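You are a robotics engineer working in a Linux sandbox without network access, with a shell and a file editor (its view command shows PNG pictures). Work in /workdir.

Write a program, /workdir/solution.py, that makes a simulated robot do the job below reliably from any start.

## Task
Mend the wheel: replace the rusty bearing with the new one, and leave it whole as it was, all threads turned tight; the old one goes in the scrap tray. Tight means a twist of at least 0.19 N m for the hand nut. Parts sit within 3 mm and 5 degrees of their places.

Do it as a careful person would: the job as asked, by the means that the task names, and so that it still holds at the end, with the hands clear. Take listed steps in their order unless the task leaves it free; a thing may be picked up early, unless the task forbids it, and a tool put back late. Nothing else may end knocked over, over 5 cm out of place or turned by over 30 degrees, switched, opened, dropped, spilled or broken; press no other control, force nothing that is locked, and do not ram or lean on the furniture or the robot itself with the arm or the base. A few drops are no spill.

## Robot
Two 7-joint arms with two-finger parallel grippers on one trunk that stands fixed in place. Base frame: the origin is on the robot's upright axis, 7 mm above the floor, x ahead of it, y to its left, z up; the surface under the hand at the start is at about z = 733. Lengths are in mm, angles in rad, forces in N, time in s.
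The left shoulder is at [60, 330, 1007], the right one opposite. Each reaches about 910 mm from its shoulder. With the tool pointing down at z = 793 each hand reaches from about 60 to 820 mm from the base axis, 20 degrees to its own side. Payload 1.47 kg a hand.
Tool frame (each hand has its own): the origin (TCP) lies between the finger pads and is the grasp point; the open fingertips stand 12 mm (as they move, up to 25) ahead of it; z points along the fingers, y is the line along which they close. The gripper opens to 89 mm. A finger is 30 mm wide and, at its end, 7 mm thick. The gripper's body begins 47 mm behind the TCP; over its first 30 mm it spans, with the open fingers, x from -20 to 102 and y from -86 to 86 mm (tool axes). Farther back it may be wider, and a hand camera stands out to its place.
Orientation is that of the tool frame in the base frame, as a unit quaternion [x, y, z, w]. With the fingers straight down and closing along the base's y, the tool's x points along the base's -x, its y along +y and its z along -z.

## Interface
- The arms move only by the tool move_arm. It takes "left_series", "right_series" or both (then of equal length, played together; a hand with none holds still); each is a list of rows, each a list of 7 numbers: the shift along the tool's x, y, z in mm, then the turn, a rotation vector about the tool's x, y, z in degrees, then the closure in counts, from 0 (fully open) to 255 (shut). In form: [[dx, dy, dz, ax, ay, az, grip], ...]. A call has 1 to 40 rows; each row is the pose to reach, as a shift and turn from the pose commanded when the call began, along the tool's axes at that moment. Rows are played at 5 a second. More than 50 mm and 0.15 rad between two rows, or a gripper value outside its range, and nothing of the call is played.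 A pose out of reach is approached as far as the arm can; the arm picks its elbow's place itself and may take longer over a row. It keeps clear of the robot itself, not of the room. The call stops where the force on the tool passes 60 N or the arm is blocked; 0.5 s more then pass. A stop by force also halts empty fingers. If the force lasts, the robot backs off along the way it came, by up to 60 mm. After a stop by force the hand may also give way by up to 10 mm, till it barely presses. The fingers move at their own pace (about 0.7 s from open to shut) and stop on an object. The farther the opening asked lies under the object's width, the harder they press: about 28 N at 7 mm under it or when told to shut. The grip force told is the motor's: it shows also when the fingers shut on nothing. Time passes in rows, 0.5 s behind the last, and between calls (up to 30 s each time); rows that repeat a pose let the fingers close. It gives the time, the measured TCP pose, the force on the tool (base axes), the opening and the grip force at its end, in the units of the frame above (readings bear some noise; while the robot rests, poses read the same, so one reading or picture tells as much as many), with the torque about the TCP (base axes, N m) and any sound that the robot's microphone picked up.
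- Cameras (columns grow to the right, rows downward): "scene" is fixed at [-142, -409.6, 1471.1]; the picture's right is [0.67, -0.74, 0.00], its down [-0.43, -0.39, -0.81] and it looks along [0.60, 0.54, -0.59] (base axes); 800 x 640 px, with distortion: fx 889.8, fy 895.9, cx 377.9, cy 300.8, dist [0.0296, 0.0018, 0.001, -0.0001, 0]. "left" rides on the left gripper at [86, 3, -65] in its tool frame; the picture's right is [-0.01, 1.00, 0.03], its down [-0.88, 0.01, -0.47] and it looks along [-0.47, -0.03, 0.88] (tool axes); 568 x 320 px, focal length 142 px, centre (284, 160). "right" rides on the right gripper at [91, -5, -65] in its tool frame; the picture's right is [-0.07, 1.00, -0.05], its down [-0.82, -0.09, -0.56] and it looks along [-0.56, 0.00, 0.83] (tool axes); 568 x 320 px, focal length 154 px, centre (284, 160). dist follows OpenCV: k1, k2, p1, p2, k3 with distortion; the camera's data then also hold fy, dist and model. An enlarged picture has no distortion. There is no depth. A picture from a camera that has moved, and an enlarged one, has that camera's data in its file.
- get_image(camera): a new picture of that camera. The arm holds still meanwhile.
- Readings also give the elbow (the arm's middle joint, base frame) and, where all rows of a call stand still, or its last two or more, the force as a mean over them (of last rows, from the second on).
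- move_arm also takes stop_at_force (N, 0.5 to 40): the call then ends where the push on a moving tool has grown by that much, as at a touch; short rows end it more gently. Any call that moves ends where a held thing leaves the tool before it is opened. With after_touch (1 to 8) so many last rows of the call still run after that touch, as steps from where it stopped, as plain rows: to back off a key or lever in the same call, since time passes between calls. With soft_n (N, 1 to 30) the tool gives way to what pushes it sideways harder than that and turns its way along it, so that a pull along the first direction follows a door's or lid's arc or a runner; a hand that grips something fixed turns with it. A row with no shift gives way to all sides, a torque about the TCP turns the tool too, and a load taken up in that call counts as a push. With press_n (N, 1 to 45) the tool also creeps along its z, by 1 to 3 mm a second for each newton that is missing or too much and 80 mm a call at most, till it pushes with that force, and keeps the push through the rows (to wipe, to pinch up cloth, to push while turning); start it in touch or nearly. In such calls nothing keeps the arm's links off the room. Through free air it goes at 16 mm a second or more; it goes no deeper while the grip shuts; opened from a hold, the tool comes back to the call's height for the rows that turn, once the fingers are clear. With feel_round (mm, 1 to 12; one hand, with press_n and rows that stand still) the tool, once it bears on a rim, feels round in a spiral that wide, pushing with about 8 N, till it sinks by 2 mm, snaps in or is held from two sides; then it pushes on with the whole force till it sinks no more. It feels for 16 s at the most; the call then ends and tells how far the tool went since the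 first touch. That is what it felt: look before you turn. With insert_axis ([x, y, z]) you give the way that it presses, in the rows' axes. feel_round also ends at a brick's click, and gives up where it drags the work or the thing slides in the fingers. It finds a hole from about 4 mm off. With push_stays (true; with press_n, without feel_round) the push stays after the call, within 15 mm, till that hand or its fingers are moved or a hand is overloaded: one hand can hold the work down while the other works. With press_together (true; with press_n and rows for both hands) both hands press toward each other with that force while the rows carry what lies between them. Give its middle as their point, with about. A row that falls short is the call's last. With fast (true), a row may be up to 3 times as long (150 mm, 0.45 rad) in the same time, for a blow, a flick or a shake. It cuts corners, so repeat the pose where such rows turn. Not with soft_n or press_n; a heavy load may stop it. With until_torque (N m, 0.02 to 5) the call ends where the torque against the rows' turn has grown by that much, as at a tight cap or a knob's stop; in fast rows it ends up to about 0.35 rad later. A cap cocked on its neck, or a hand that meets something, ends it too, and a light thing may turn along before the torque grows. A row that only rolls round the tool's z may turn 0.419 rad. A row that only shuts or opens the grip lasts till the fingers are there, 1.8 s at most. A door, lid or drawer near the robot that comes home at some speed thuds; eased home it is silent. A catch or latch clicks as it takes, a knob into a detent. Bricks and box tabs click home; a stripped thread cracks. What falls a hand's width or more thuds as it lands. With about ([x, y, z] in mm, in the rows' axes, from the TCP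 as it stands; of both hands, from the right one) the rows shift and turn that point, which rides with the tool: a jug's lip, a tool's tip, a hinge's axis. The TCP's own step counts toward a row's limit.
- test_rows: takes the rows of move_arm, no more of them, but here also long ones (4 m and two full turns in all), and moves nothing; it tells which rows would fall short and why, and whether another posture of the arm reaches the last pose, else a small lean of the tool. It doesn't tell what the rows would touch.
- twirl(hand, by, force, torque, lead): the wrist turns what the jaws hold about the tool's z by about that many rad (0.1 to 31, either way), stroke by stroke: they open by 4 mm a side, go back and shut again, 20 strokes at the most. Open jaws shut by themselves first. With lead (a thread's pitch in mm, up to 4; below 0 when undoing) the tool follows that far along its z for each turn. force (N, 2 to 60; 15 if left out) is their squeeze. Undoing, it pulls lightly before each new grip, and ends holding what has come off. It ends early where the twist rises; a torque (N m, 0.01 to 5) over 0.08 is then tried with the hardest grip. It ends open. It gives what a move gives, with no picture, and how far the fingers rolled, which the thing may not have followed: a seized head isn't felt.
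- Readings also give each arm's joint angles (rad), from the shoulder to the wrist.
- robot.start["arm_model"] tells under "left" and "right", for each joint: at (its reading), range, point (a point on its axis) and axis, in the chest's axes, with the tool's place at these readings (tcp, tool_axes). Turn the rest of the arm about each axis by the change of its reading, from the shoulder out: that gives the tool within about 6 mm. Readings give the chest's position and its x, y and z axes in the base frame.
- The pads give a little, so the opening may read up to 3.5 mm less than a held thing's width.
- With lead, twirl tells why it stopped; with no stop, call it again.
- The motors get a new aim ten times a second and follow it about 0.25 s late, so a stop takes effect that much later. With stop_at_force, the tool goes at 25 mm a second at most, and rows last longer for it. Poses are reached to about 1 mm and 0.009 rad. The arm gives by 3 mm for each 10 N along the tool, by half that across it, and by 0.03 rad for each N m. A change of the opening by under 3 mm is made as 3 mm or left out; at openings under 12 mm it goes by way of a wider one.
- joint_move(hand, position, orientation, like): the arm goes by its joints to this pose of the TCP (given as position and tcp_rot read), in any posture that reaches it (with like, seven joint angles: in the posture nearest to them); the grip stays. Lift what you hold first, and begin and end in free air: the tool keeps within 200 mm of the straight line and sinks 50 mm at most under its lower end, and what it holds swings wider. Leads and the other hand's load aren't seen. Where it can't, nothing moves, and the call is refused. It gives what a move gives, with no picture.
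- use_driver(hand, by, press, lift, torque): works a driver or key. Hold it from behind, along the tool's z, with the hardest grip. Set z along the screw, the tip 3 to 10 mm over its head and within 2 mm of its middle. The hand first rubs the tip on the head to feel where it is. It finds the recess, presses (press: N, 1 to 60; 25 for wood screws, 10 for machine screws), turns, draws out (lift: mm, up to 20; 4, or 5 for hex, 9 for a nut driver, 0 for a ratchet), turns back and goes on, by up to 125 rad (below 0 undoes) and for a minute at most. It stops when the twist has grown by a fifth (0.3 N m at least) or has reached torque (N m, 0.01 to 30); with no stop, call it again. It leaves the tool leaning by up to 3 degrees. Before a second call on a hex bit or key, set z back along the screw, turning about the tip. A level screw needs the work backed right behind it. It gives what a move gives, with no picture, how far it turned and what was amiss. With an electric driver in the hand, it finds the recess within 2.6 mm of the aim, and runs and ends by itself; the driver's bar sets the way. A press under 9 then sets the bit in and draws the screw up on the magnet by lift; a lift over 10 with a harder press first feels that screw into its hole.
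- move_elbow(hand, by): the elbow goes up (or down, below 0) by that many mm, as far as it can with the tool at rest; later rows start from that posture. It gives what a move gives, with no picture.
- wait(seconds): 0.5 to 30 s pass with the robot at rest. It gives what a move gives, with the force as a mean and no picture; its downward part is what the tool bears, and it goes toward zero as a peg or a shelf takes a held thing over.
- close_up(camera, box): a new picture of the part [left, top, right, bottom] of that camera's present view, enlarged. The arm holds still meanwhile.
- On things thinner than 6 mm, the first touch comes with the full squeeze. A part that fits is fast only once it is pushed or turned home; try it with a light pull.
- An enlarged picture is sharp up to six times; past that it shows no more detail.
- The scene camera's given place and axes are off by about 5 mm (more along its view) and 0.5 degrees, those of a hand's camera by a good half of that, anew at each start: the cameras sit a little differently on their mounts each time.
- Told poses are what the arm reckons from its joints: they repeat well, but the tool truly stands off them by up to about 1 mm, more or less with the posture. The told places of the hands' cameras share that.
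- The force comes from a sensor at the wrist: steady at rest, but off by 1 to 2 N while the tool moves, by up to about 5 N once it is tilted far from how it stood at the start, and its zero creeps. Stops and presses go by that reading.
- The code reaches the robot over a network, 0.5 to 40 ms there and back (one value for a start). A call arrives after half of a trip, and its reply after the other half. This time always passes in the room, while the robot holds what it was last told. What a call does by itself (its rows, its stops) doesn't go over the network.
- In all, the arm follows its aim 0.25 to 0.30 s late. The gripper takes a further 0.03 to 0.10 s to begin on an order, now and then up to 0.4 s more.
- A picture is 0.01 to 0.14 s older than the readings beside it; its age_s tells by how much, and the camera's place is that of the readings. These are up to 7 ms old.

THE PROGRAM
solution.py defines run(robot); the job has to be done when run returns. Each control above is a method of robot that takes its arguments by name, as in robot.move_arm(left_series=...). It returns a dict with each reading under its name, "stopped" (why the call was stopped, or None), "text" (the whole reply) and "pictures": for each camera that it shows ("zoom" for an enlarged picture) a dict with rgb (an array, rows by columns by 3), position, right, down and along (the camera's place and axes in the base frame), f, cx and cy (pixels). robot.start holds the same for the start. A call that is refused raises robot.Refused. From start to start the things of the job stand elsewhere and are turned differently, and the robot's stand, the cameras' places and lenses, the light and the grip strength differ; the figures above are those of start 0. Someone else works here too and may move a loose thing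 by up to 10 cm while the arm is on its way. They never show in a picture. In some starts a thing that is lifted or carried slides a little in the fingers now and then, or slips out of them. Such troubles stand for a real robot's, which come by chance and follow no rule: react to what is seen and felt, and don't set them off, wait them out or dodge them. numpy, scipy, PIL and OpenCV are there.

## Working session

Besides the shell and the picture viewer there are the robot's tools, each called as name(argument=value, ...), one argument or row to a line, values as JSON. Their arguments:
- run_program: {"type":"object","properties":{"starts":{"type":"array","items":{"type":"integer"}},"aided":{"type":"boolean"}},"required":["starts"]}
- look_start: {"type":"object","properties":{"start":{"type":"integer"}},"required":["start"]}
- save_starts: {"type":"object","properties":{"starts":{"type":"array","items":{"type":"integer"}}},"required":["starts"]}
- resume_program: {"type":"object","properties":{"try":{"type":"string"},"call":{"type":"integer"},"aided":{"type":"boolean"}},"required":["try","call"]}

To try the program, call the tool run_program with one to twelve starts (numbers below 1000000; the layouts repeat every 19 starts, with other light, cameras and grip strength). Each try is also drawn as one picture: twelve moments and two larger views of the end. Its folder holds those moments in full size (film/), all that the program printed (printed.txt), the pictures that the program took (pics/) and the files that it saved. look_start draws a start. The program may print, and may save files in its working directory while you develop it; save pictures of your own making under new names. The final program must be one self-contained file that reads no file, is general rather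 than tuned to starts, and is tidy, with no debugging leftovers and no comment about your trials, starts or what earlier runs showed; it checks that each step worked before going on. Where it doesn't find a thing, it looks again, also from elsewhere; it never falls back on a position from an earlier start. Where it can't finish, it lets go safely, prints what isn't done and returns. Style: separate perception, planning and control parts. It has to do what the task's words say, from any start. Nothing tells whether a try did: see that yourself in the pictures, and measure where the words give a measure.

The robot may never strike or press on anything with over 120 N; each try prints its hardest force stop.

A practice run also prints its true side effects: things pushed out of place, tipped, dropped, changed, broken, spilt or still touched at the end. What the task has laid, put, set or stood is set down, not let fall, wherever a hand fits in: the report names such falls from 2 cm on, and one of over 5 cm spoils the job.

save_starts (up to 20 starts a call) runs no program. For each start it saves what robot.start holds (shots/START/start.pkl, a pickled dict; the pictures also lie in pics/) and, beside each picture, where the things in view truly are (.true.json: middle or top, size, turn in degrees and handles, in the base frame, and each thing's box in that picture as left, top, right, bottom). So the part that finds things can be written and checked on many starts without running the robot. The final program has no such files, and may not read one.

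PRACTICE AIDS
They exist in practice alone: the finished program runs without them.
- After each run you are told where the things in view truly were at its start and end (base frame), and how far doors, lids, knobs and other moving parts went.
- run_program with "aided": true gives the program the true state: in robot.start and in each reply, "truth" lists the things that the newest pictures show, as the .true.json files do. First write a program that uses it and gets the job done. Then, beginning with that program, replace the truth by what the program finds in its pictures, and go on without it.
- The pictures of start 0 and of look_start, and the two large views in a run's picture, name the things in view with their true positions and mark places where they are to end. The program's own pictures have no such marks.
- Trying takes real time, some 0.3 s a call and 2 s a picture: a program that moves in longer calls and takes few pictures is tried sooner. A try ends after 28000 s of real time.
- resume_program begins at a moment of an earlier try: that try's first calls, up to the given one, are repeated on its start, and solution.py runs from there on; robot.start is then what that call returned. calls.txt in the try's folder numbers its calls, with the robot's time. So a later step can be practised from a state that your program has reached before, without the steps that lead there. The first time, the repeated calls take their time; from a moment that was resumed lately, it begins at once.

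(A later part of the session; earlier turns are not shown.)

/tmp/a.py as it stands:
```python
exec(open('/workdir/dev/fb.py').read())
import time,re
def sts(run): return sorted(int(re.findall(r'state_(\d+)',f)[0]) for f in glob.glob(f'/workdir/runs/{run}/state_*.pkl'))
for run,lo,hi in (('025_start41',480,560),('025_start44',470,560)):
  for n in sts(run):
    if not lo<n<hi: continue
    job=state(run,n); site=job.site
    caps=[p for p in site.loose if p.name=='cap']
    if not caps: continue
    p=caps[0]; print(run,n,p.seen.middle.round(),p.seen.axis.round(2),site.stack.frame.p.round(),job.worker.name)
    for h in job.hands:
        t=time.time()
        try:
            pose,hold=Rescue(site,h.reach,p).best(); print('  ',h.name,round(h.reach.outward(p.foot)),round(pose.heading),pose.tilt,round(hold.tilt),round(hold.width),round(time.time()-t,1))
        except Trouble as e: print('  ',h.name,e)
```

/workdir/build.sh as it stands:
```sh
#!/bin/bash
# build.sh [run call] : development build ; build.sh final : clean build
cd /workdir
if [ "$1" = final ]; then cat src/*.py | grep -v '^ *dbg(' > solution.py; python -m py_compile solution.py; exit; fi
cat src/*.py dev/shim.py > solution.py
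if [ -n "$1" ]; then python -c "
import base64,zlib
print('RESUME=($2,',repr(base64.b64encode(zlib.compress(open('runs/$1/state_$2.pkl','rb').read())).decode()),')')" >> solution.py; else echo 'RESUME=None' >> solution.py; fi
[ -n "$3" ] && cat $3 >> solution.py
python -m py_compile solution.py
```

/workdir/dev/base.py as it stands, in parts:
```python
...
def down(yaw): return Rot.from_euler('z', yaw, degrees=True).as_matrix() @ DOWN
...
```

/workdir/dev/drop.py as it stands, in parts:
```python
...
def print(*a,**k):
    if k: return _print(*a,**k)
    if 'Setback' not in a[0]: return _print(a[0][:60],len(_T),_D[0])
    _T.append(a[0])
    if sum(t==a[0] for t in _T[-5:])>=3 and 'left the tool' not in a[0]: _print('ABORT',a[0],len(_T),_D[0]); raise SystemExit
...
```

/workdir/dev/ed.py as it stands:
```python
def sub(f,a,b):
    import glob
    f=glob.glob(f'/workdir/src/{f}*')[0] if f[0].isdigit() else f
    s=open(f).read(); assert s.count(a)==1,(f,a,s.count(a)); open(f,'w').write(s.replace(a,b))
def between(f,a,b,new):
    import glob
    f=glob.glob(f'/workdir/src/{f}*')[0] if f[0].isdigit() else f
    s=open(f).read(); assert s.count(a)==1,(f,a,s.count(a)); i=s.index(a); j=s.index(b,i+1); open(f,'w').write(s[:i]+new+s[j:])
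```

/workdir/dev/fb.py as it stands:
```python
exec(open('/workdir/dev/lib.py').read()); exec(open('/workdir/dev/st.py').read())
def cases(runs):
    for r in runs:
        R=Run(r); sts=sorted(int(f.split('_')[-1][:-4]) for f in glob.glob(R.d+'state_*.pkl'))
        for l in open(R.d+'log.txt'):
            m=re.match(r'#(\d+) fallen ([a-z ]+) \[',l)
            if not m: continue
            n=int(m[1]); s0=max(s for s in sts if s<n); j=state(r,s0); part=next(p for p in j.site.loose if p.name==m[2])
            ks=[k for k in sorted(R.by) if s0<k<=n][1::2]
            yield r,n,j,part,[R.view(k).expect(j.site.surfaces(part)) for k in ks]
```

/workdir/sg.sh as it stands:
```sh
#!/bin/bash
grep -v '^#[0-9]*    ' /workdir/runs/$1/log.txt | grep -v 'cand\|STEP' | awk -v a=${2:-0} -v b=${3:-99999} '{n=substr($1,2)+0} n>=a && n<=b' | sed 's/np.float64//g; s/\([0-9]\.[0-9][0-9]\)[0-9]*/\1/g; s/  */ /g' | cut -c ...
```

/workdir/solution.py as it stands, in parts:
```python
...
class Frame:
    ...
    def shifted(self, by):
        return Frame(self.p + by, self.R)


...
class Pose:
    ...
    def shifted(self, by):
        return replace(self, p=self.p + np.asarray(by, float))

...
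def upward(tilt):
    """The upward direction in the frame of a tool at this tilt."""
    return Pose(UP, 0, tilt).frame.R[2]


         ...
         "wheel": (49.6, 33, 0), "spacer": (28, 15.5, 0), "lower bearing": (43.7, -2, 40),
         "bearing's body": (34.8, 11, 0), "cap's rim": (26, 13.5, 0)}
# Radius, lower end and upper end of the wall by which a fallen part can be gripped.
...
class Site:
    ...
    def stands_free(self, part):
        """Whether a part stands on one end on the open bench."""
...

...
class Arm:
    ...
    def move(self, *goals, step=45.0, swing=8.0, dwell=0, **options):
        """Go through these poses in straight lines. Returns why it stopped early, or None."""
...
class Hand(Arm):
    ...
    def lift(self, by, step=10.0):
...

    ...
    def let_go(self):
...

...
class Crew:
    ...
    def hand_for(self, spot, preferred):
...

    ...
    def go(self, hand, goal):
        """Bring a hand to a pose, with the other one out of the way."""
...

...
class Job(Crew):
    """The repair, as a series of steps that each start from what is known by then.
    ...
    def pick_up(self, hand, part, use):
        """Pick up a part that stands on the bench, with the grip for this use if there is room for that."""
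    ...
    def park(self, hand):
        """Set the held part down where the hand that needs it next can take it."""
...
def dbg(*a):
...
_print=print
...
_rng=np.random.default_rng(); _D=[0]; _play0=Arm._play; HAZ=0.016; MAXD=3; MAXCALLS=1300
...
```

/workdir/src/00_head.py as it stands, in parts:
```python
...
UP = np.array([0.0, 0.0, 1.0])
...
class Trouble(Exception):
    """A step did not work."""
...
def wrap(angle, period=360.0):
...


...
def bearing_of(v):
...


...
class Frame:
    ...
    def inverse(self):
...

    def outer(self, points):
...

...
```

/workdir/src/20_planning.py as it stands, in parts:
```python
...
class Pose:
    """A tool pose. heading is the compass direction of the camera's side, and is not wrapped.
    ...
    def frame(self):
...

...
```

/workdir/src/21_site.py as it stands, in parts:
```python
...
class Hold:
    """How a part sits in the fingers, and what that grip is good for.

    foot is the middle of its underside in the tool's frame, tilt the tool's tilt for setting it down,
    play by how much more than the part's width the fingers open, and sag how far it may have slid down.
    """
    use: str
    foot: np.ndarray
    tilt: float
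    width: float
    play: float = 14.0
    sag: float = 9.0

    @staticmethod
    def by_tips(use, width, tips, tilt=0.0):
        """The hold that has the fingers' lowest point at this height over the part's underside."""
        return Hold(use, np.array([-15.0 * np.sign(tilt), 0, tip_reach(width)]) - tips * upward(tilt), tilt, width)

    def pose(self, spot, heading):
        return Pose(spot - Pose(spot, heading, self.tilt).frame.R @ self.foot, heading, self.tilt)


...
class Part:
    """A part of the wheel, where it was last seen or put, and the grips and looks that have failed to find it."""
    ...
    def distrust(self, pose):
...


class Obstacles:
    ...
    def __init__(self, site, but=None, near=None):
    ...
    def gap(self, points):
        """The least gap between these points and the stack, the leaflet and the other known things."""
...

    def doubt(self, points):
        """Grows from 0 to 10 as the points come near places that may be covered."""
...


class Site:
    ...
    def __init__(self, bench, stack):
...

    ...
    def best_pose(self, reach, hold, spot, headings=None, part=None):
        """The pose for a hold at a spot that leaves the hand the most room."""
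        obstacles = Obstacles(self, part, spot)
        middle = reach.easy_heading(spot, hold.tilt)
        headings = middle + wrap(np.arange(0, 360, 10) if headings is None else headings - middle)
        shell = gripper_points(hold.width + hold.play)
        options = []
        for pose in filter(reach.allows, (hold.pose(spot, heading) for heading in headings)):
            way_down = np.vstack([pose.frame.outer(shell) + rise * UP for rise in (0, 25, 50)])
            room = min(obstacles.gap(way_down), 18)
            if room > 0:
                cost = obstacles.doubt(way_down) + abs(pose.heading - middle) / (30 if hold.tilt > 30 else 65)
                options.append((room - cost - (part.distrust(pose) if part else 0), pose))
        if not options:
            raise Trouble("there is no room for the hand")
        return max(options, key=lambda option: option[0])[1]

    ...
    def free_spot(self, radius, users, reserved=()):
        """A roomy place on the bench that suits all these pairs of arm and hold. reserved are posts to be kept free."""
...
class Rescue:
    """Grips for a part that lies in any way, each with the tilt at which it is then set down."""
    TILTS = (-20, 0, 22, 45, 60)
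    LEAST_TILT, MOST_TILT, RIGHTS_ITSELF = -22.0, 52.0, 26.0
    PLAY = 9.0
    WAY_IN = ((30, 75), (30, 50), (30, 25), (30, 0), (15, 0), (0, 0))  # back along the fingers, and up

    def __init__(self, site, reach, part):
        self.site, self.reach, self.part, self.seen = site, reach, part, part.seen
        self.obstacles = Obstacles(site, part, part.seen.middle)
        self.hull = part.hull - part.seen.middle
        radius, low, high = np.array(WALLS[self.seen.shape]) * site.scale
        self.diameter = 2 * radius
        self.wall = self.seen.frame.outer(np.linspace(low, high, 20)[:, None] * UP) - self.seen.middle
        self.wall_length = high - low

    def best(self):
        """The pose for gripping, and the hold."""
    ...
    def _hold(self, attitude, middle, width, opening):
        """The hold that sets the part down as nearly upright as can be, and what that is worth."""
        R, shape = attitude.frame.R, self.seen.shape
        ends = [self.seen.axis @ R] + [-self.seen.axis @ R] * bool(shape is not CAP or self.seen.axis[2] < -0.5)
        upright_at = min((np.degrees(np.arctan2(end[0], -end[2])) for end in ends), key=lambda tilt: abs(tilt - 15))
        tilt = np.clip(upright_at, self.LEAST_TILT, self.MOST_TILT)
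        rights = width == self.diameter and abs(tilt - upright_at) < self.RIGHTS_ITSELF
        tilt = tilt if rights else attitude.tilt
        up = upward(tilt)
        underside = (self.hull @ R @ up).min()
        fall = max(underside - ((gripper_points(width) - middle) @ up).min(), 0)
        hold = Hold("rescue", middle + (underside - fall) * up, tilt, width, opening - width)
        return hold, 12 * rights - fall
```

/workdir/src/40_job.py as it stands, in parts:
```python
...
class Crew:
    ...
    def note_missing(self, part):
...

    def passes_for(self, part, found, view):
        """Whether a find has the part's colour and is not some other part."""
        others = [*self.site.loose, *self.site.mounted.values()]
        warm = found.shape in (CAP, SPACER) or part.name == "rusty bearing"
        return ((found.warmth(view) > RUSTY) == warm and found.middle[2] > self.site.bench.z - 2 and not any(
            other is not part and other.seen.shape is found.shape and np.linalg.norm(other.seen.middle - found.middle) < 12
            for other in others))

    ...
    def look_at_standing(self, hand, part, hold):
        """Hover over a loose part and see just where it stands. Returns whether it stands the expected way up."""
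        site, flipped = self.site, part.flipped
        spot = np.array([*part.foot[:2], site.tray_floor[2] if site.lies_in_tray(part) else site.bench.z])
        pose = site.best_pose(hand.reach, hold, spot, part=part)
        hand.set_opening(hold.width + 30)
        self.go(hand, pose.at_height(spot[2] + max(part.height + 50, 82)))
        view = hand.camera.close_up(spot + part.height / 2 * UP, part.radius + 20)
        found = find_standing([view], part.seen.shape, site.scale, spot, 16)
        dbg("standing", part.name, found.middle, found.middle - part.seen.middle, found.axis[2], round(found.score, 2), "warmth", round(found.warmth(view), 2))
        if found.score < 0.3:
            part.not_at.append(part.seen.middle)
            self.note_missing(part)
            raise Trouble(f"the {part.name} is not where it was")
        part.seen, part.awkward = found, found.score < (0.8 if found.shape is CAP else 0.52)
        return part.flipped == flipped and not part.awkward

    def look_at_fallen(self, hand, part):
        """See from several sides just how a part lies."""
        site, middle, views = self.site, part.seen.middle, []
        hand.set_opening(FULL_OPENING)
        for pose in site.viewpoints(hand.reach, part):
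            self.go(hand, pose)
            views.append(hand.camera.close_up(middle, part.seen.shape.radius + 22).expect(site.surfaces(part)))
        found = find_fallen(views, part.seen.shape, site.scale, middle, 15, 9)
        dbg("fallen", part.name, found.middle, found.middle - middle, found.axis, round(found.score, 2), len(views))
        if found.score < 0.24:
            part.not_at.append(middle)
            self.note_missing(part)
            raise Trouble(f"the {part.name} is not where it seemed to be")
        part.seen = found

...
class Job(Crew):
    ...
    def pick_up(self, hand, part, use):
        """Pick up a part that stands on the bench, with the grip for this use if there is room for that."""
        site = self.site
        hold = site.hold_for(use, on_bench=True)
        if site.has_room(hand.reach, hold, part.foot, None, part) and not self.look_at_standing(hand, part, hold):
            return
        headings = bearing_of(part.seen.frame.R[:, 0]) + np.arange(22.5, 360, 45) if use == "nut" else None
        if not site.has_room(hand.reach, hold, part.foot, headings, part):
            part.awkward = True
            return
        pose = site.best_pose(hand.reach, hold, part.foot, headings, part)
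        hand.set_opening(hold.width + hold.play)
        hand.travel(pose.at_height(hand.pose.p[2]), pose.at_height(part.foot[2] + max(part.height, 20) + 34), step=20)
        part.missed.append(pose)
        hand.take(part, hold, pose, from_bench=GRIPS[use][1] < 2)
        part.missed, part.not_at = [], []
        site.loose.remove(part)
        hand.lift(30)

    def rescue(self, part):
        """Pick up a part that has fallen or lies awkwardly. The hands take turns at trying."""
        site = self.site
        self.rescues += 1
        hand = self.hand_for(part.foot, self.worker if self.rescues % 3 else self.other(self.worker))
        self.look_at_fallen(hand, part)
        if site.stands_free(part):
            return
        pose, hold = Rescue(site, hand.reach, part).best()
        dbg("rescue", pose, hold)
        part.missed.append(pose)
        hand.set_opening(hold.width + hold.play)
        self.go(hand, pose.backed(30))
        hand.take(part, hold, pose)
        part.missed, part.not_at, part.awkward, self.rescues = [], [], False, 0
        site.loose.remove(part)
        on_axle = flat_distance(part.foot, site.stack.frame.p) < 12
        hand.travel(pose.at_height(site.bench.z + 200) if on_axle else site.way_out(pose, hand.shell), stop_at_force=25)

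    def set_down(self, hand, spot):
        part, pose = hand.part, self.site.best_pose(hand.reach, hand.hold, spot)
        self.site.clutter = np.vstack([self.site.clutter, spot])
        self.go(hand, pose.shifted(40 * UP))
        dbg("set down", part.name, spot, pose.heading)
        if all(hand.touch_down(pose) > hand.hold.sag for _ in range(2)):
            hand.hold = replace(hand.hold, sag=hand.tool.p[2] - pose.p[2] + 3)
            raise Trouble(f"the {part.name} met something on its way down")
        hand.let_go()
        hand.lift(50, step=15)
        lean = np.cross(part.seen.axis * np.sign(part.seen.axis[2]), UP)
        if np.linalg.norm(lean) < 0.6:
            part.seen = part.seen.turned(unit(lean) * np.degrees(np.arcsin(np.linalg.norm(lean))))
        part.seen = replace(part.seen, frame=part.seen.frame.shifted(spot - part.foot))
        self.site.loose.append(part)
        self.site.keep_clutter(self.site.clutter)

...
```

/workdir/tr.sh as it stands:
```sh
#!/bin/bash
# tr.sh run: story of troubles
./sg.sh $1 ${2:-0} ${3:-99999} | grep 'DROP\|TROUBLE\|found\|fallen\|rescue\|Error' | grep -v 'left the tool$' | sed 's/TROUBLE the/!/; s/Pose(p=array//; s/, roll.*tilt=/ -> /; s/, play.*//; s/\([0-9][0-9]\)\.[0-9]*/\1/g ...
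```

```bash
cd /workdir; cat > /tmp/e.py <<'E'
exec(open('/workdir/dev/ed.py').read())
sub('21','''    play by how much more than the part's width the fingers open, and sag how far it may have slid down.
''','''    play by how much more than the part's width the fingers open, and sag how far it may have slid down.
    regrip lists the turns from this grip's heading at which there must be room for taking the part again.
''')
sub('21','''    sag: float = 9.0
''','''    sag: float = 9.0
    regrip: tuple = ()
''')
between('21','''        for pose in filter(reach.allows, (hold.pose''','''        if not options:
            raise Trouble("there is no room for the hand")''','''        for heading in headings:
            pose = hold.pose(spot, heading)
            poses = [pose] + [Pose(pose.p, middle + wrap(heading + swing - middle)) for swing in hold.regrip]
            if not all(map(reach.allows, poses)):
                continue
            way_down = np.vstack([each.frame.outer(shell) + rise * UP for each in poses for rise in (0, 25, 50)])
            room = min(obstacles.gap(way_down), 18)
            if room > 0:
                strain = max(abs(each.heading - middle) for each in poses) / (30 if hold.tilt > 30 else 65)
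                options.append((room - strain - obstacles.doubt(way_down) - (part.distrust(pose) if part else 0), pose))
''')
sub('21','-22.0, 52.0, 26.0','-22.0, 52.0, 40.0')
sub('21','''        hold = Hold("rescue", middle + (underside - fall) * up, tilt, width, opening - width)
        return hold, 12 * rights - fall
''','''        regrip = () if rights else (bearing_of(self.seen.axis) - attitude.heading,)
        hold = Hold("rescue", middle + (underside - fall) * up, tilt, width, opening - width, regrip=regrip)
        return hold, rights * (16 - abs(tilt - upright_at) / 6) - fall
''')
sub('40','if np.linalg.norm(lean) < 0.6:','if np.linalg.norm(lean) < np.sin(np.radians(Rescue.RIGHTS_ITSELF + 2)):')
sub('40','''        part.missed, part.not_at = [], []
''','''        part.missed, part.not_at, self.rescues = [], [], 0
''')
sub('40','''part.missed, part.not_at, part.awkward, self.rescues = [], [], False, 0''','''part.missed, part.not_at, part.awkward = [], [], False''')
sub('40','''        site = self.site
        self.rescues += 1
''','''        site = self.site
        if len(part.missed) > 4:
            self.refute(part)
        self.rescues += 1
''')
sub('40','''            part.not_at.append(part.seen.middle)
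            self.note_missing(part)
            raise Trouble(f"the {part.name} is not where it was")
''','''            self.refute(part)
''')
sub('40','''            part.not_at.append(middle)
            self.note_missing(part)
            raise Trouble(f"the {part.name} is not where it seemed to be")
''','''            self.refute(part)
''')
sub('40','''    def passes_for(self''','''    def refute(self, part):
        part.not_at.append(part.seen.middle)
        self.note_missing(part)
        raise Trouble(f"the {part.name} is not where it seemed to be")

    def passes_for(self''')
E
python /tmp/e.py; cat >> /tmp/a.py <<'E'
        else:
            if hold.regrip:
                sp=site.free_spot(13,[(h.reach,hold)]); ps=site.best_pose(h.reach,hold,sp)
                q=Part('cap',replace(p.seen,frame=ps.frame@pose.frame.inverse()@p.seen.frame)); site.loose.remove(p); site.loose.append(q)
                p2,h2=Rescue(site,h.reach,q).best(); print('      ->',sp.round(),round(ps.heading),'then',round(p2.heading),p2.tilt,round(h2.tilt),h2.regrip,round(time.time()-t,1)); site.loose.remove(q); site.loose.append(p)
E
python /tmp/a.py
```

```text
025_start41 482 [ 603. -186.  743.] [0. 0. 1.] [614.  33. 733.] left
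   left -44 100 -20 -20 25 0.1
   right 15 120 0 0 25 0.3
025_start41 487 [ 606. -185.  743.] [0. 0. 1.] [614.  33. 733.] left
   left -43 100 -20 -20 25 0.1
   right 15 120 0 0 25 0.3
025_start41 507 [543. -68. 747.] [ 0.98 -0.03  0.19] [614.  33. 733.] left
   left -40 -14 0 52 25 0.6
   right 28 -14 0 52 25 0.6
025_start41 527 [543. -68. 747.] [0.2  0.97 0.15] [614.  33. 733.] left
   left -40 -102 22 -22 25 0.7
   right 28 -102 0 0 25 0.8
      -> [483. -28. 733.] -104 then 76 0 52 () 1.7
025_start41 546 [543. -68. 747.] [-0.01  0.98  0.18] [614.  33. 733.] left
   left -40 -101 22 -22 25 0.7
   right 28 -89 0 0 25 0.8
      -> [483. -28. 733.] -104 then 76 0 52 () 1.7
025_start44 473 [619. -58. 752.] [0. 0. 1.] [690.  72. 742.] left
   left -35 0 0 0 25 1.3
   right 26 0 0 0 25 1.6
025_start44 476 [619. -58. 752.] [0. 0. 1.] [690.  72. 742.] left
   left -35 0 0 0 25 1.4
   right 26 0 0 0 25 1.6
025_start44 479 [616. -53. 752.] [0. 0. 1.] [690.  72. 742.] left
   left -35 0 0 0 25 1.2
   right 27 0 0 0 25 1.3
025_start44 498 [569.  43. 756.] [0.75 0.64 0.13] [690.  72. 742.] left
   left -29 -139 22 -22 25 0.6
   right 36 131 -20 -20 19 0.4
      -> [579. -37. 742.] -111 then 171 -20 52 () 1.3
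025_start44 517 [569.  43. 756.] [0.63 0.77 0.13] [690.  72. 742.] left
   left -29 -141 22 -22 25 0.6
   right 36 141 -20 -20 19 0.4
      -> [579. -37. 742.] -111 then 171 -20 52 () 1.3
025_start44 536 [569.  43. 756.] [0.63 0.76 0.15] [690.  72. 742.] left
   left -29 -141 22 -22 25 0.7
   right 36 141 -20 -20 19 0.4
      -> [579. -37. 742.] -111 then 171 -20 52 () 1.3
025_start44 555 [569.  43. 756.] [0.63 0.76 0.15] [690.  72. 742.] left
   left -29 -141 22 -22 25 0.7
   right 36 141 -20 -20 19 0.4
      -> [579. -37. 742.] -111 then 171 -20 52 () 1.3
```

```bash
cd /workdir; cat > /tmp/e.py <<'E'
exec(open('/workdir/dev/ed.py').read())
sub('21','''    """Grips for a part that lies in any way, each with the tilt at which it is then set down."""
''','''    """Grips for a part that lies in any way, each with the tilt at which it is then set down.

    A part that is let go with less than most_lean is taken to right itself.
    """
''')
sub('21','LEAST_TILT, MOST_TILT, RIGHTS_ITSELF = -22.0, 52.0, 40.0','LEAST_TILT, MOST_TILT = -22.0, 52.0')
sub('21','''    def __init__(self, site, reach, part):
        self.site, self.reach, self.part, self.seen = site, reach, part, part.seen
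''','''    def __init__(self, site, reach, part, most_lean):
        self.site, self.reach, self.part, self.seen, self.most_lean = site, reach, part, part.seen, most_lean
''')
sub('21','< self.RIGHTS_ITSELF','< self.most_lean')
sub('40','np.sin(np.radians(Rescue.RIGHTS_ITSELF + 2))','0.67')
sub('40','Rescue(site, hand.reach, part).best()','Rescue(site, hand.reach, part, most_lean=40 if self.rescues % 2 else 26).best()')
E
python /tmp/e.py; cat dev/shim.py | head -70
```

```text
# ---- dev shim ----
import pickle as _pk, time as _time
np.set_printoptions(precision=2, suppress=True, linewidth=170)
_LOG=open('log.txt','w'); _VIEWS=[]; _N=[0]; MAXCALLS=1000
def dbg(*a):
    print(f'#{_N[0]}',*a,file=_LOG,flush=True)
def offered(giver,taker):
    o=replace(giver.part.seen, frame=giver.tool @ giver.carried)
    view = taker.camera.close_up(o.middle, 35)
    found = refine([view], scan([view], [o], lattice(np.eye(3), 5, 1), 0.7)[0], np.eye(3))
    return (found.middle - o.middle) @ taker.tool.R, found.score
_print=print
def print(*a,**k):
    _print(*a,**k) if k else _print(*[str(x).replace('arm did not get there: stopped in row','').replace('Setback: the','!')[:64] for x in a])
_call=Link.call
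def _c(self,name,**kw):
    if _N[0]>MAXCALLS: _print('CALL CAP'); raise SystemExit
    r=_call(self,name,**kw); _N[0]+=1
    if 'left_position' in r:
        for h in ('left','right'):
            if h+'_series' in kw or kw.get('hand')==h or (name=='wait' and r[h+'_finger_force']>5):
                F=Frame(np.array(r[h+'_position']),Rotation.from_quat(r[h+'_tcp_rot']).as_matrix()); P=Pose.of(F)
                extra=[l for l in r['text'].split('\n') if not l.startswith(('left_','right_','chest','t:','stops so far','left joints','right joints'))]
                dbg(f"   {name[:5]} {h[0]} t={r['t']} p={F.p} h={P.heading:.1f} tl={P.tilt:.1f} F={r[h+'_ft_force']} Mz={r[h+'_moment'][2]} o={r[h+'_opening']} q={np.round(r[h+'_joint angles'],1)}",
                    {k:v for k,v in kw.items() if not k.endswith('series')} or '', [e.replace('the force on the tool changed by as much as was asked','dF').split('; the commanded')[0][:150] for e in extra] or '')
    return r
Link.call=_c
_view=Camera._view
def _v(self,picture):
    v=_view(self,picture); v.n=_N[0]
    _VIEWS.append((_N[0],self.name,{k:x for k,x in picture.items() if k!='rgb'},(self.mount.p,self.mount.R),v.hand and (v.hand[0].p,v.hand[0].R,v.hand[1])))
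    return v
Camera._view=_v
_run=run
def run(robot):
    t=_time.time(); c=_time.process_time()
    try: _run(robot)
    except SystemExit: pass
    finally:
        _pk.dump(_VIEWS,open('views.pkl','wb')); dbg('real',_time.time()-t,'cpu',_time.process_time()-c)

# ---- state saving for resume ----
import io as _io, os as _os
def _named():
    g=globals(); d={k:v for k,v in g.items() if isinstance(v,(Shape,Wires)) or (isinstance(v,type) and v.__module__==Shape.__module__)}
    return d
def _enc(o,memo):
    for k,v in _NAMED.items():
        if v is o: return ('N',k)
    if isinstance(o,Link): return ('L',)
    if type(o).__name__ in _NAMED and type(o) is _NAMED[type(o).__name__]:
        if id(o) in memo: return ('R',id(o))
        memo[id(o)]=1; return ('O',type(o).__name__,id(o),{k:_enc(v,memo) for k,v in o.__dict__.items()})
    if isinstance(o,list): return ('l',[_enc(v,memo) for v in o])
    if isinstance(o,tuple): return ('t',[_enc(v,memo) for v in o])
    if isinstance(o,dict): return ('d',{k:_enc(v,memo) for k,v in o.items()})
    return ('v',o)
def _dec(e,memo,link):
    t=e[0]
    if t=='N': return _NAMED[e[1]]
    if t=='L': return link
    if t=='R': return memo[e[1]]
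    if t=='O':
        o=object.__new__(_NAMED[e[1]]); memo[e[2]]=o
        for k,v in e[3].items(): o.__dict__[k]=_dec(v,memo,link)
        return o
    if t=='l': return [_dec(v,memo,link) for v in e[1]]
    if t=='t': return tuple(_dec(v,memo,link) for v in e[1])
    if t=='d': return {k:_dec(v,memo,link) for k,v in e[1].items()}
```

```bash
cd /workdir; cat > dev/lay.py <<'E'
# ---- dev: lay the cap / new bearing on its side, let the program right it ----
_st=Job.step; _K=[0]; _rng=np.random.default_rng()
def _step2(self):
    site=self.site
    if site and self.wanted and 'cap' not in site.mounted and not self.missing and not any(h.part for h in self.hands) and all(site.stands_free(p) for p in site.loose):
        part=self.wanted['cap']
        hand=self.hand_for(part.foot,self.hands[_K[0]%2])
        self.pick_up(hand,part,"cap's rim")
        if not hand.part: return True
        if _K[0]>=4: self.park(hand); _print('laid',_K[0],'calls',_N[0]); raise SystemExit
        _K[0]+=1
        hold=replace(hand.hold,tilt=60,foot=hand.hold.foot-26*upward(60))
        res=[(*(site.stack.frame.p+[*_rng.uniform(-150,150,2),0]),60) for _ in range(3)]
        spot=site.free_spot(25,[(hand.reach,hold)],res)
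        pose=site.best_pose(hand.reach,hold,spot)
        self.go(hand,pose.shifted(30*UP)); hand.move(pose,stop_at_force=4); dbg('DROP',spot)
        hand.let_go(); hand.lift(60); self.note_missing(part)
        return True
    return _st(self)
Job.step=_step2
E
./build.sh; cat dev/lay.py >> solution.py
```

```text
(no output)
```

run_program(
  starts=[41,44,55,58],
)

```text
start 41: the program ran to its end; ended at 277 s after 223 calls; force stops 0; side effects: none; picture: runs/026_start41/film.png
truly, at the start (base frame, mm): bearing middle [390.0, -25.0, 742.0], turned 157.0 degrees; tyred wheel middle [613.0, 33.0, 809.0], turned -133.0 degrees; bearing middle [613.0, 33.0, 833.0], turned -133.0 degrees; thrust washer middle [613.0, 33.0, 844.0], turned -133.0 degrees; hand nut middle [613.0, 33.0, 854.0], turned 49.0 degrees; axle cap middle [613.0, 33.0, 870.0], turned -133.0 degrees; scrap tray top [516.0, 100.0, 736.0], turned -51.0 degrees; scrap tray middle [516.0, 100.0, 748.0], turned -51.0 degrees
truly, at the end (base frame, mm): bearing middle [390.0, -25.0, 742.0], turned 157.0 degrees; tyred wheel middle [613.0, 33.0, 809.0], turned -133.0 degrees; bearing middle [613.0, 33.0, 833.0], turned -133.0 degrees; thrust washer middle [613.0, 33.0, 844.0], turned -133.0 degrees; hand nut middle [613.0, 33.0, 854.0], turned 49.0 degrees; axle cap middle [483.0, -38.0, 742.0], turned -4.0 degrees; scrap tray top [516.0, 100.0, 736.0], turned -51.0 degrees; scrap tray middle [516.0, 100.0, 748.0], turned -51.0 degrees; wood block middle [642.0, 154.0, 739.0], turned -169.0 degrees; leaflet middle [784.0, -116.0, 868.0], turned -117.0 degrees; door middle [288.0, -913.0, 991.0], turned to 0.0 degrees (shut 0.0, open 100.0)
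truly, parts that move: door turns from 0 (shut) to 100 (open) degrees: 0 at the start, 0 to 0 on the way, 0 at the end
! fingers shut to 0 mm, not 25
! fingers shut to 0 mm, not 25
laid 4 calls 223

start 44: the program ran to its end; ended at 231 s after 184 calls; force stops 0; side effects: none; picture: runs/026_start44/film.png
truly, at the start (base frame, mm): bearing middle [512.0, 58.0, 752.0], turned 39.0 degrees; tyred wheel middle [690.0, 72.0, 820.0], turned -89.0 degrees; bearing middle [690.0, 72.0, 844.0], turned -89.0 degrees; thrust washer middle [690.0, 72.0, 856.0], turned -89.0 degrees; hand nut middle [690.0, 72.0, 865.0], turned 47.0 degrees; axle cap middle [690.0, 72.0, 881.0], turned -89.0 degrees; scrap tray top [720.0, -71.0, 746.0], turned -26.0 degrees
truly, at the end (base frame, mm): bearing middle [512.0, 58.0, 752.0], turned 39.0 degrees; tyred wheel middle [690.0, 73.0, 820.0], turned -89.0 degrees; bearing middle [690.0, 72.0, 844.0], turned -89.0 degrees; thrust washer middle [690.0, 72.0, 856.0], turned -89.0 degrees; hand nut middle [690.0, 72.0, 865.0], turned 47.0 degrees; axle cap middle [580.0, 13.0, 752.0], turned -114.0 degrees; scrap tray top [720.0, -71.0, 746.0], turned -26.0 degrees; wood block middle [612.0, 163.0, 750.0], turned -144.0 degrees; scrap tray middle [720.0, -71.0, 758.0], turned -26.0 degrees; leaflet middle [937.0, 60.0, 897.0], turned -87.0 degrees
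laid 4 calls 184

start 55: the program ran to its end; ended at 226 s after 183 calls; force stops 0; side effects: none; picture: runs/026_start55/film.png
truly, at the start (base frame, mm): tyred wheel middle [583.0, 111.0, 824.0], turned -83.0 degrees; bearing middle [430.0, 40.0, 754.0], turned -101.0 degrees; thrust washer middle [583.0, 111.0, 860.0], turned -83.0 degrees; hand nut middle [583.0, 111.0, 870.0], turned 29.0 degrees; axle cap middle [583.0, 111.0, 886.0], turned -83.0 degrees; rusty bearing middle [583.0, 111.0, 848.0], turned -83.0 degrees; scrap tray top [590.0, -66.0, 748.0], turned -65.0 degrees; wood block middle [441.0, 241.0, 752.0], turned -47.0 degrees
truly, at the end (base frame, mm): tyred wheel middle [583.0, 111.0, 824.0], turned -83.0 degrees; bearing middle [430.0, 40.0, 754.0], turned -101.0 degrees; axle cap middle [462.0, 153.0, 754.0], turned 177.0 degrees; scrap tray top [590.0, -66.0, 748.0], turned -65.0 degrees; wood block middle [441.0, 241.0, 752.0], turned -47.0 degrees; scrap tray middle [590.0, -66.0, 758.0], turned -65.0 degrees; leaflet middle [796.0, 131.0, 889.0], turned -86.0 degrees; touch-up caddy middle [472.0, 556.0, 771.0], turned -97.0 degrees
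laid 4 calls 183

start 58: the program ran to its end; ended at 383 s after 268 calls; force stops 0; side effects: none; picture: runs/026_start58/film.png
truly, at the start (base frame, mm): tyred wheel middle [505.0, 116.0, 810.0], turned -96.0 degrees; bearing middle [361.0, -77.0, 742.0], turned 98.0 degrees; thrust washer middle [505.0, 116.0, 846.0], turned -96.0 degrees; hand nut middle [505.0, 116.0, 855.0], turned -96.0 degrees; axle cap middle [505.0, 116.0, 871.0], turned -96.0 degrees; rusty bearing middle [505.0, 116.0, 834.0], turned -96.0 degrees; scrap tray top [464.0, -34.0, 736.0], turned 1.0 degrees; scrap tray middle [464.0, -34.0, 748.0], turned 1.0 degrees; wood block middle [386.0, 271.0, 739.0], turned -148.0 degrees
truly, at the end (base frame, mm): tyred wheel middle [505.0, 116.0, 810.0], turned -96.0 degrees; bearing middle [361.0, -77.0, 742.0], turned 98.0 degrees; thrust washer middle [505.0, 116.0, 846.0], turned -96.0 degrees; hand nut middle [505.0, 116.0, 855.0], turned -96.0 degrees; axle cap middle [385.0, 86.0, 742.0], turned 22.0 degrees; rusty bearing middle [505.0, 116.0, 834.0], turned -96.0 degrees; scrap tray top [464.0, -34.0, 736.0], turned 1.0 degrees; scrap tray middle [464.0, -34.0, 748.0], turned 1.0 degrees; wood block middle [386.0, 271.0, 739.0], turned -148.0 degrees; leaflet middle [747.0, 55.0, 882.0], turned -90.0 degrees
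! fingers shut to 18 mm, not 25
! left  1 (left hand): the held thing left the tool; the command
laid 4 calls 268
```

```bash
cd /workdir; for s in 41 44 55 58; do echo == $s; ./tr.sh 026_start$s | grep -v found | cut -c1-80; done
```

```text
== 41
#94 ! fingers shut to 0 mm, not 25 
#104 ! fingers shut to 0 mm, not 25 
#116 fallen cap [492 -41 742] [-0.6 0.8 -0.44] [-0.0 -0. 1. ] 0.9 3
#116 rescue ([480, -43, 759]), heading=-168, tilt=0 -> (0.53), width=(25), pl
#136 DROP [572 232 733 ]
#160 DROP [572 232 733 ]
#179 DROP [572 232 733 ]
#201 DROP [732 162 733 ]
== 44
#100 DROP [689 232 742 ]
#121 DROP [ 579 -107 742 ]
#140 DROP [729 232 742 ]
#162 DROP [539 -37 742 ]
== 55
#96 DROP [442 -78 744 ]
#115 DROP [442 -78 744 ]
#138 DROP [582 251 744 ]
#157 DROP [592 251 744 ]
== 58
#98 ! fingers shut to 18 mm, not 25 
#111 DROP [544 247 732 ]
#133 DROP [354 67 732 ]
#152 DROP [344 187 732 ]
#176 fallen cap [346 168 745 ] [ 1.6 -0.8 3.27] [ 0.1 -0.9 0.18] 0.7 3
#176 rescue ([350, 154, 762]), heading=-70, tilt=-20 -> (52), width=(25), p
#181 ! left arm:  1 (left hand): the held thing left the tool; the commanded pos
#204 fallen cap [344 122 744] [-0.5 2.3 2.34] [-0.4 0.8 0.14] 0.7 3
#204 rescue ([342, 129, 759]), heading=103, tilt=0 -> 0, width=(25)
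#226 fallen cap [386 88 744] [ 1.7 1.1 -1.45] [-0.7 -0.5 0.19] 0.6 3
#226 rescue ([386, 88, 765]), heading=24, tilt=22 -> (-22), width=(25)
#246 DROP [344 47 732 ]
```

```bash
cd /workdir; cat build.sh; ./build.sh final; python dev/names.py solution.py; awk 'length>120 {print FILENAME": "FNR": "length}' src/*.py | wc -l; grep -v 'dbg(' -n src/*.py | awk -F: '{l=$0; sub(/^[^:]*:[^:]*:/,"",l); if (length(l)>120) print $1":"$2":"l}' | cut -c5-
```

```text
#!/bin/bash
# build.sh [run call] : development build ; build.sh final : clean build
cd /workdir
if [ "$1" = final ]; then cat src/*.py | grep -v '^ *dbg(' > solution.py; python -m py_compile solution.py; exit; fi
cat src/*.py dev/shim.py > solution.py
if [ -n "$1" ]; then python -c "
import base64,zlib
print('RESUME=($2,',repr(base64.b64encode(zlib.compress(open('runs/$1/state_$2.pkl','rb').read())).decode()),')')" >> solution.py; else echo 'RESUME=None' >> solution.py; fi
[ -n "$3" ] && cat $3 >> solution.py
python -m py_compile solution.py
unused eye in outline
never used: []
unknown attrs: ['Refused']
long lines: 4
23
11_view.py:69:        shown = (distances.min(axis=1) > 20) & ((corners.max(axis=1) > 0) & (corners.min(axis=1) < self.size)).all(axis=1)
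11_view.py:84:        shown = np.ones(z.shape, bool) if self.depth is None else z < cv2.remap(self.depth, *maps, cv2.INTER_NEAREST) + 2
11_view.py:139:        across, beside = (np.linalg.norm(view.sample(view.smooth, line + d) - view.sample(view.smooth, line - d), axis=-1)
11_view.py:154:        return self.weights * ((self.view.project(points) - self.pixels) * self.normals).sum(axis=1) / self.pixels_per_mm
12_bench.py:149:    unlike = [guess for i, guess in enumerate(guesses) if sum(guess.axis @ other.axis > 0.85 for other in guesses[:i]) < 2]
20_planning.py:77:        return (abs(pose.heading - self.easy_heading(pose.p, pose.tilt)) < np.interp(pose.tilt, [0, 40, 60], [146, 38, 15])
21_site.py:187:        places += list(self.on_axle(16) + 48 * ring) + list(self.tray_floor + 11 * UP + 34 * ring[::2] @ self.tray.frame.R.T)
21_site.py:191:        return places + [point for part in self.loose if part.seen.shape is WHEEL for point in part.foot + 44 * UP + 48 * ring]
21_site.py:236:                options.append((shown - abs(swing) / 1500 - (aside != 0) * (ahead + 100) / 400, unit(eye - middle), pose))
21_site.py:294:            corners.append(max(range(len(poses) - 1, last, -1), key=lambda i: round((heights[i] - heights[last]) / (i - last), 1)))
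21_site.py:319:        attitudes = [(Pose(self.seen.middle, heading, tilt), width) for heading, width in self._ways() for tilt in self.TILTS]
21_site.py:328:        middle, along, upright_share = self.reach.outward(self.seen.middle), bearing_of(self.seen.axis), abs(self.seen.axis[2])
21_site.py:347:                room = self.obstacles.gap(np.vstack([points - back * R[:, 2] + rise * UP for back, rise in self.WAY_IN]))
21_site.py:360:        return self.wall_length * np.clip(depth_in_pad(middle + self.wall @ R) / min(2.5, self.wall_length / 4), 0, 1).mean()
31_hand.py:40:        self._play([[0.0] * 6 + [self.closure]], press_n=10, feel_round=5, insert_axis=[float(v) for v in -self.aim.R[2]])
40_job.py:25:        return preferred if self.spare(preferred, spot) > 0 else max(self.hands, key=lambda hand: self.spare(hand, spot))
40_job.py:153:            other is not part and other.seen.shape is found.shape and np.linalg.norm(other.seen.middle - found.middle) < 12
```

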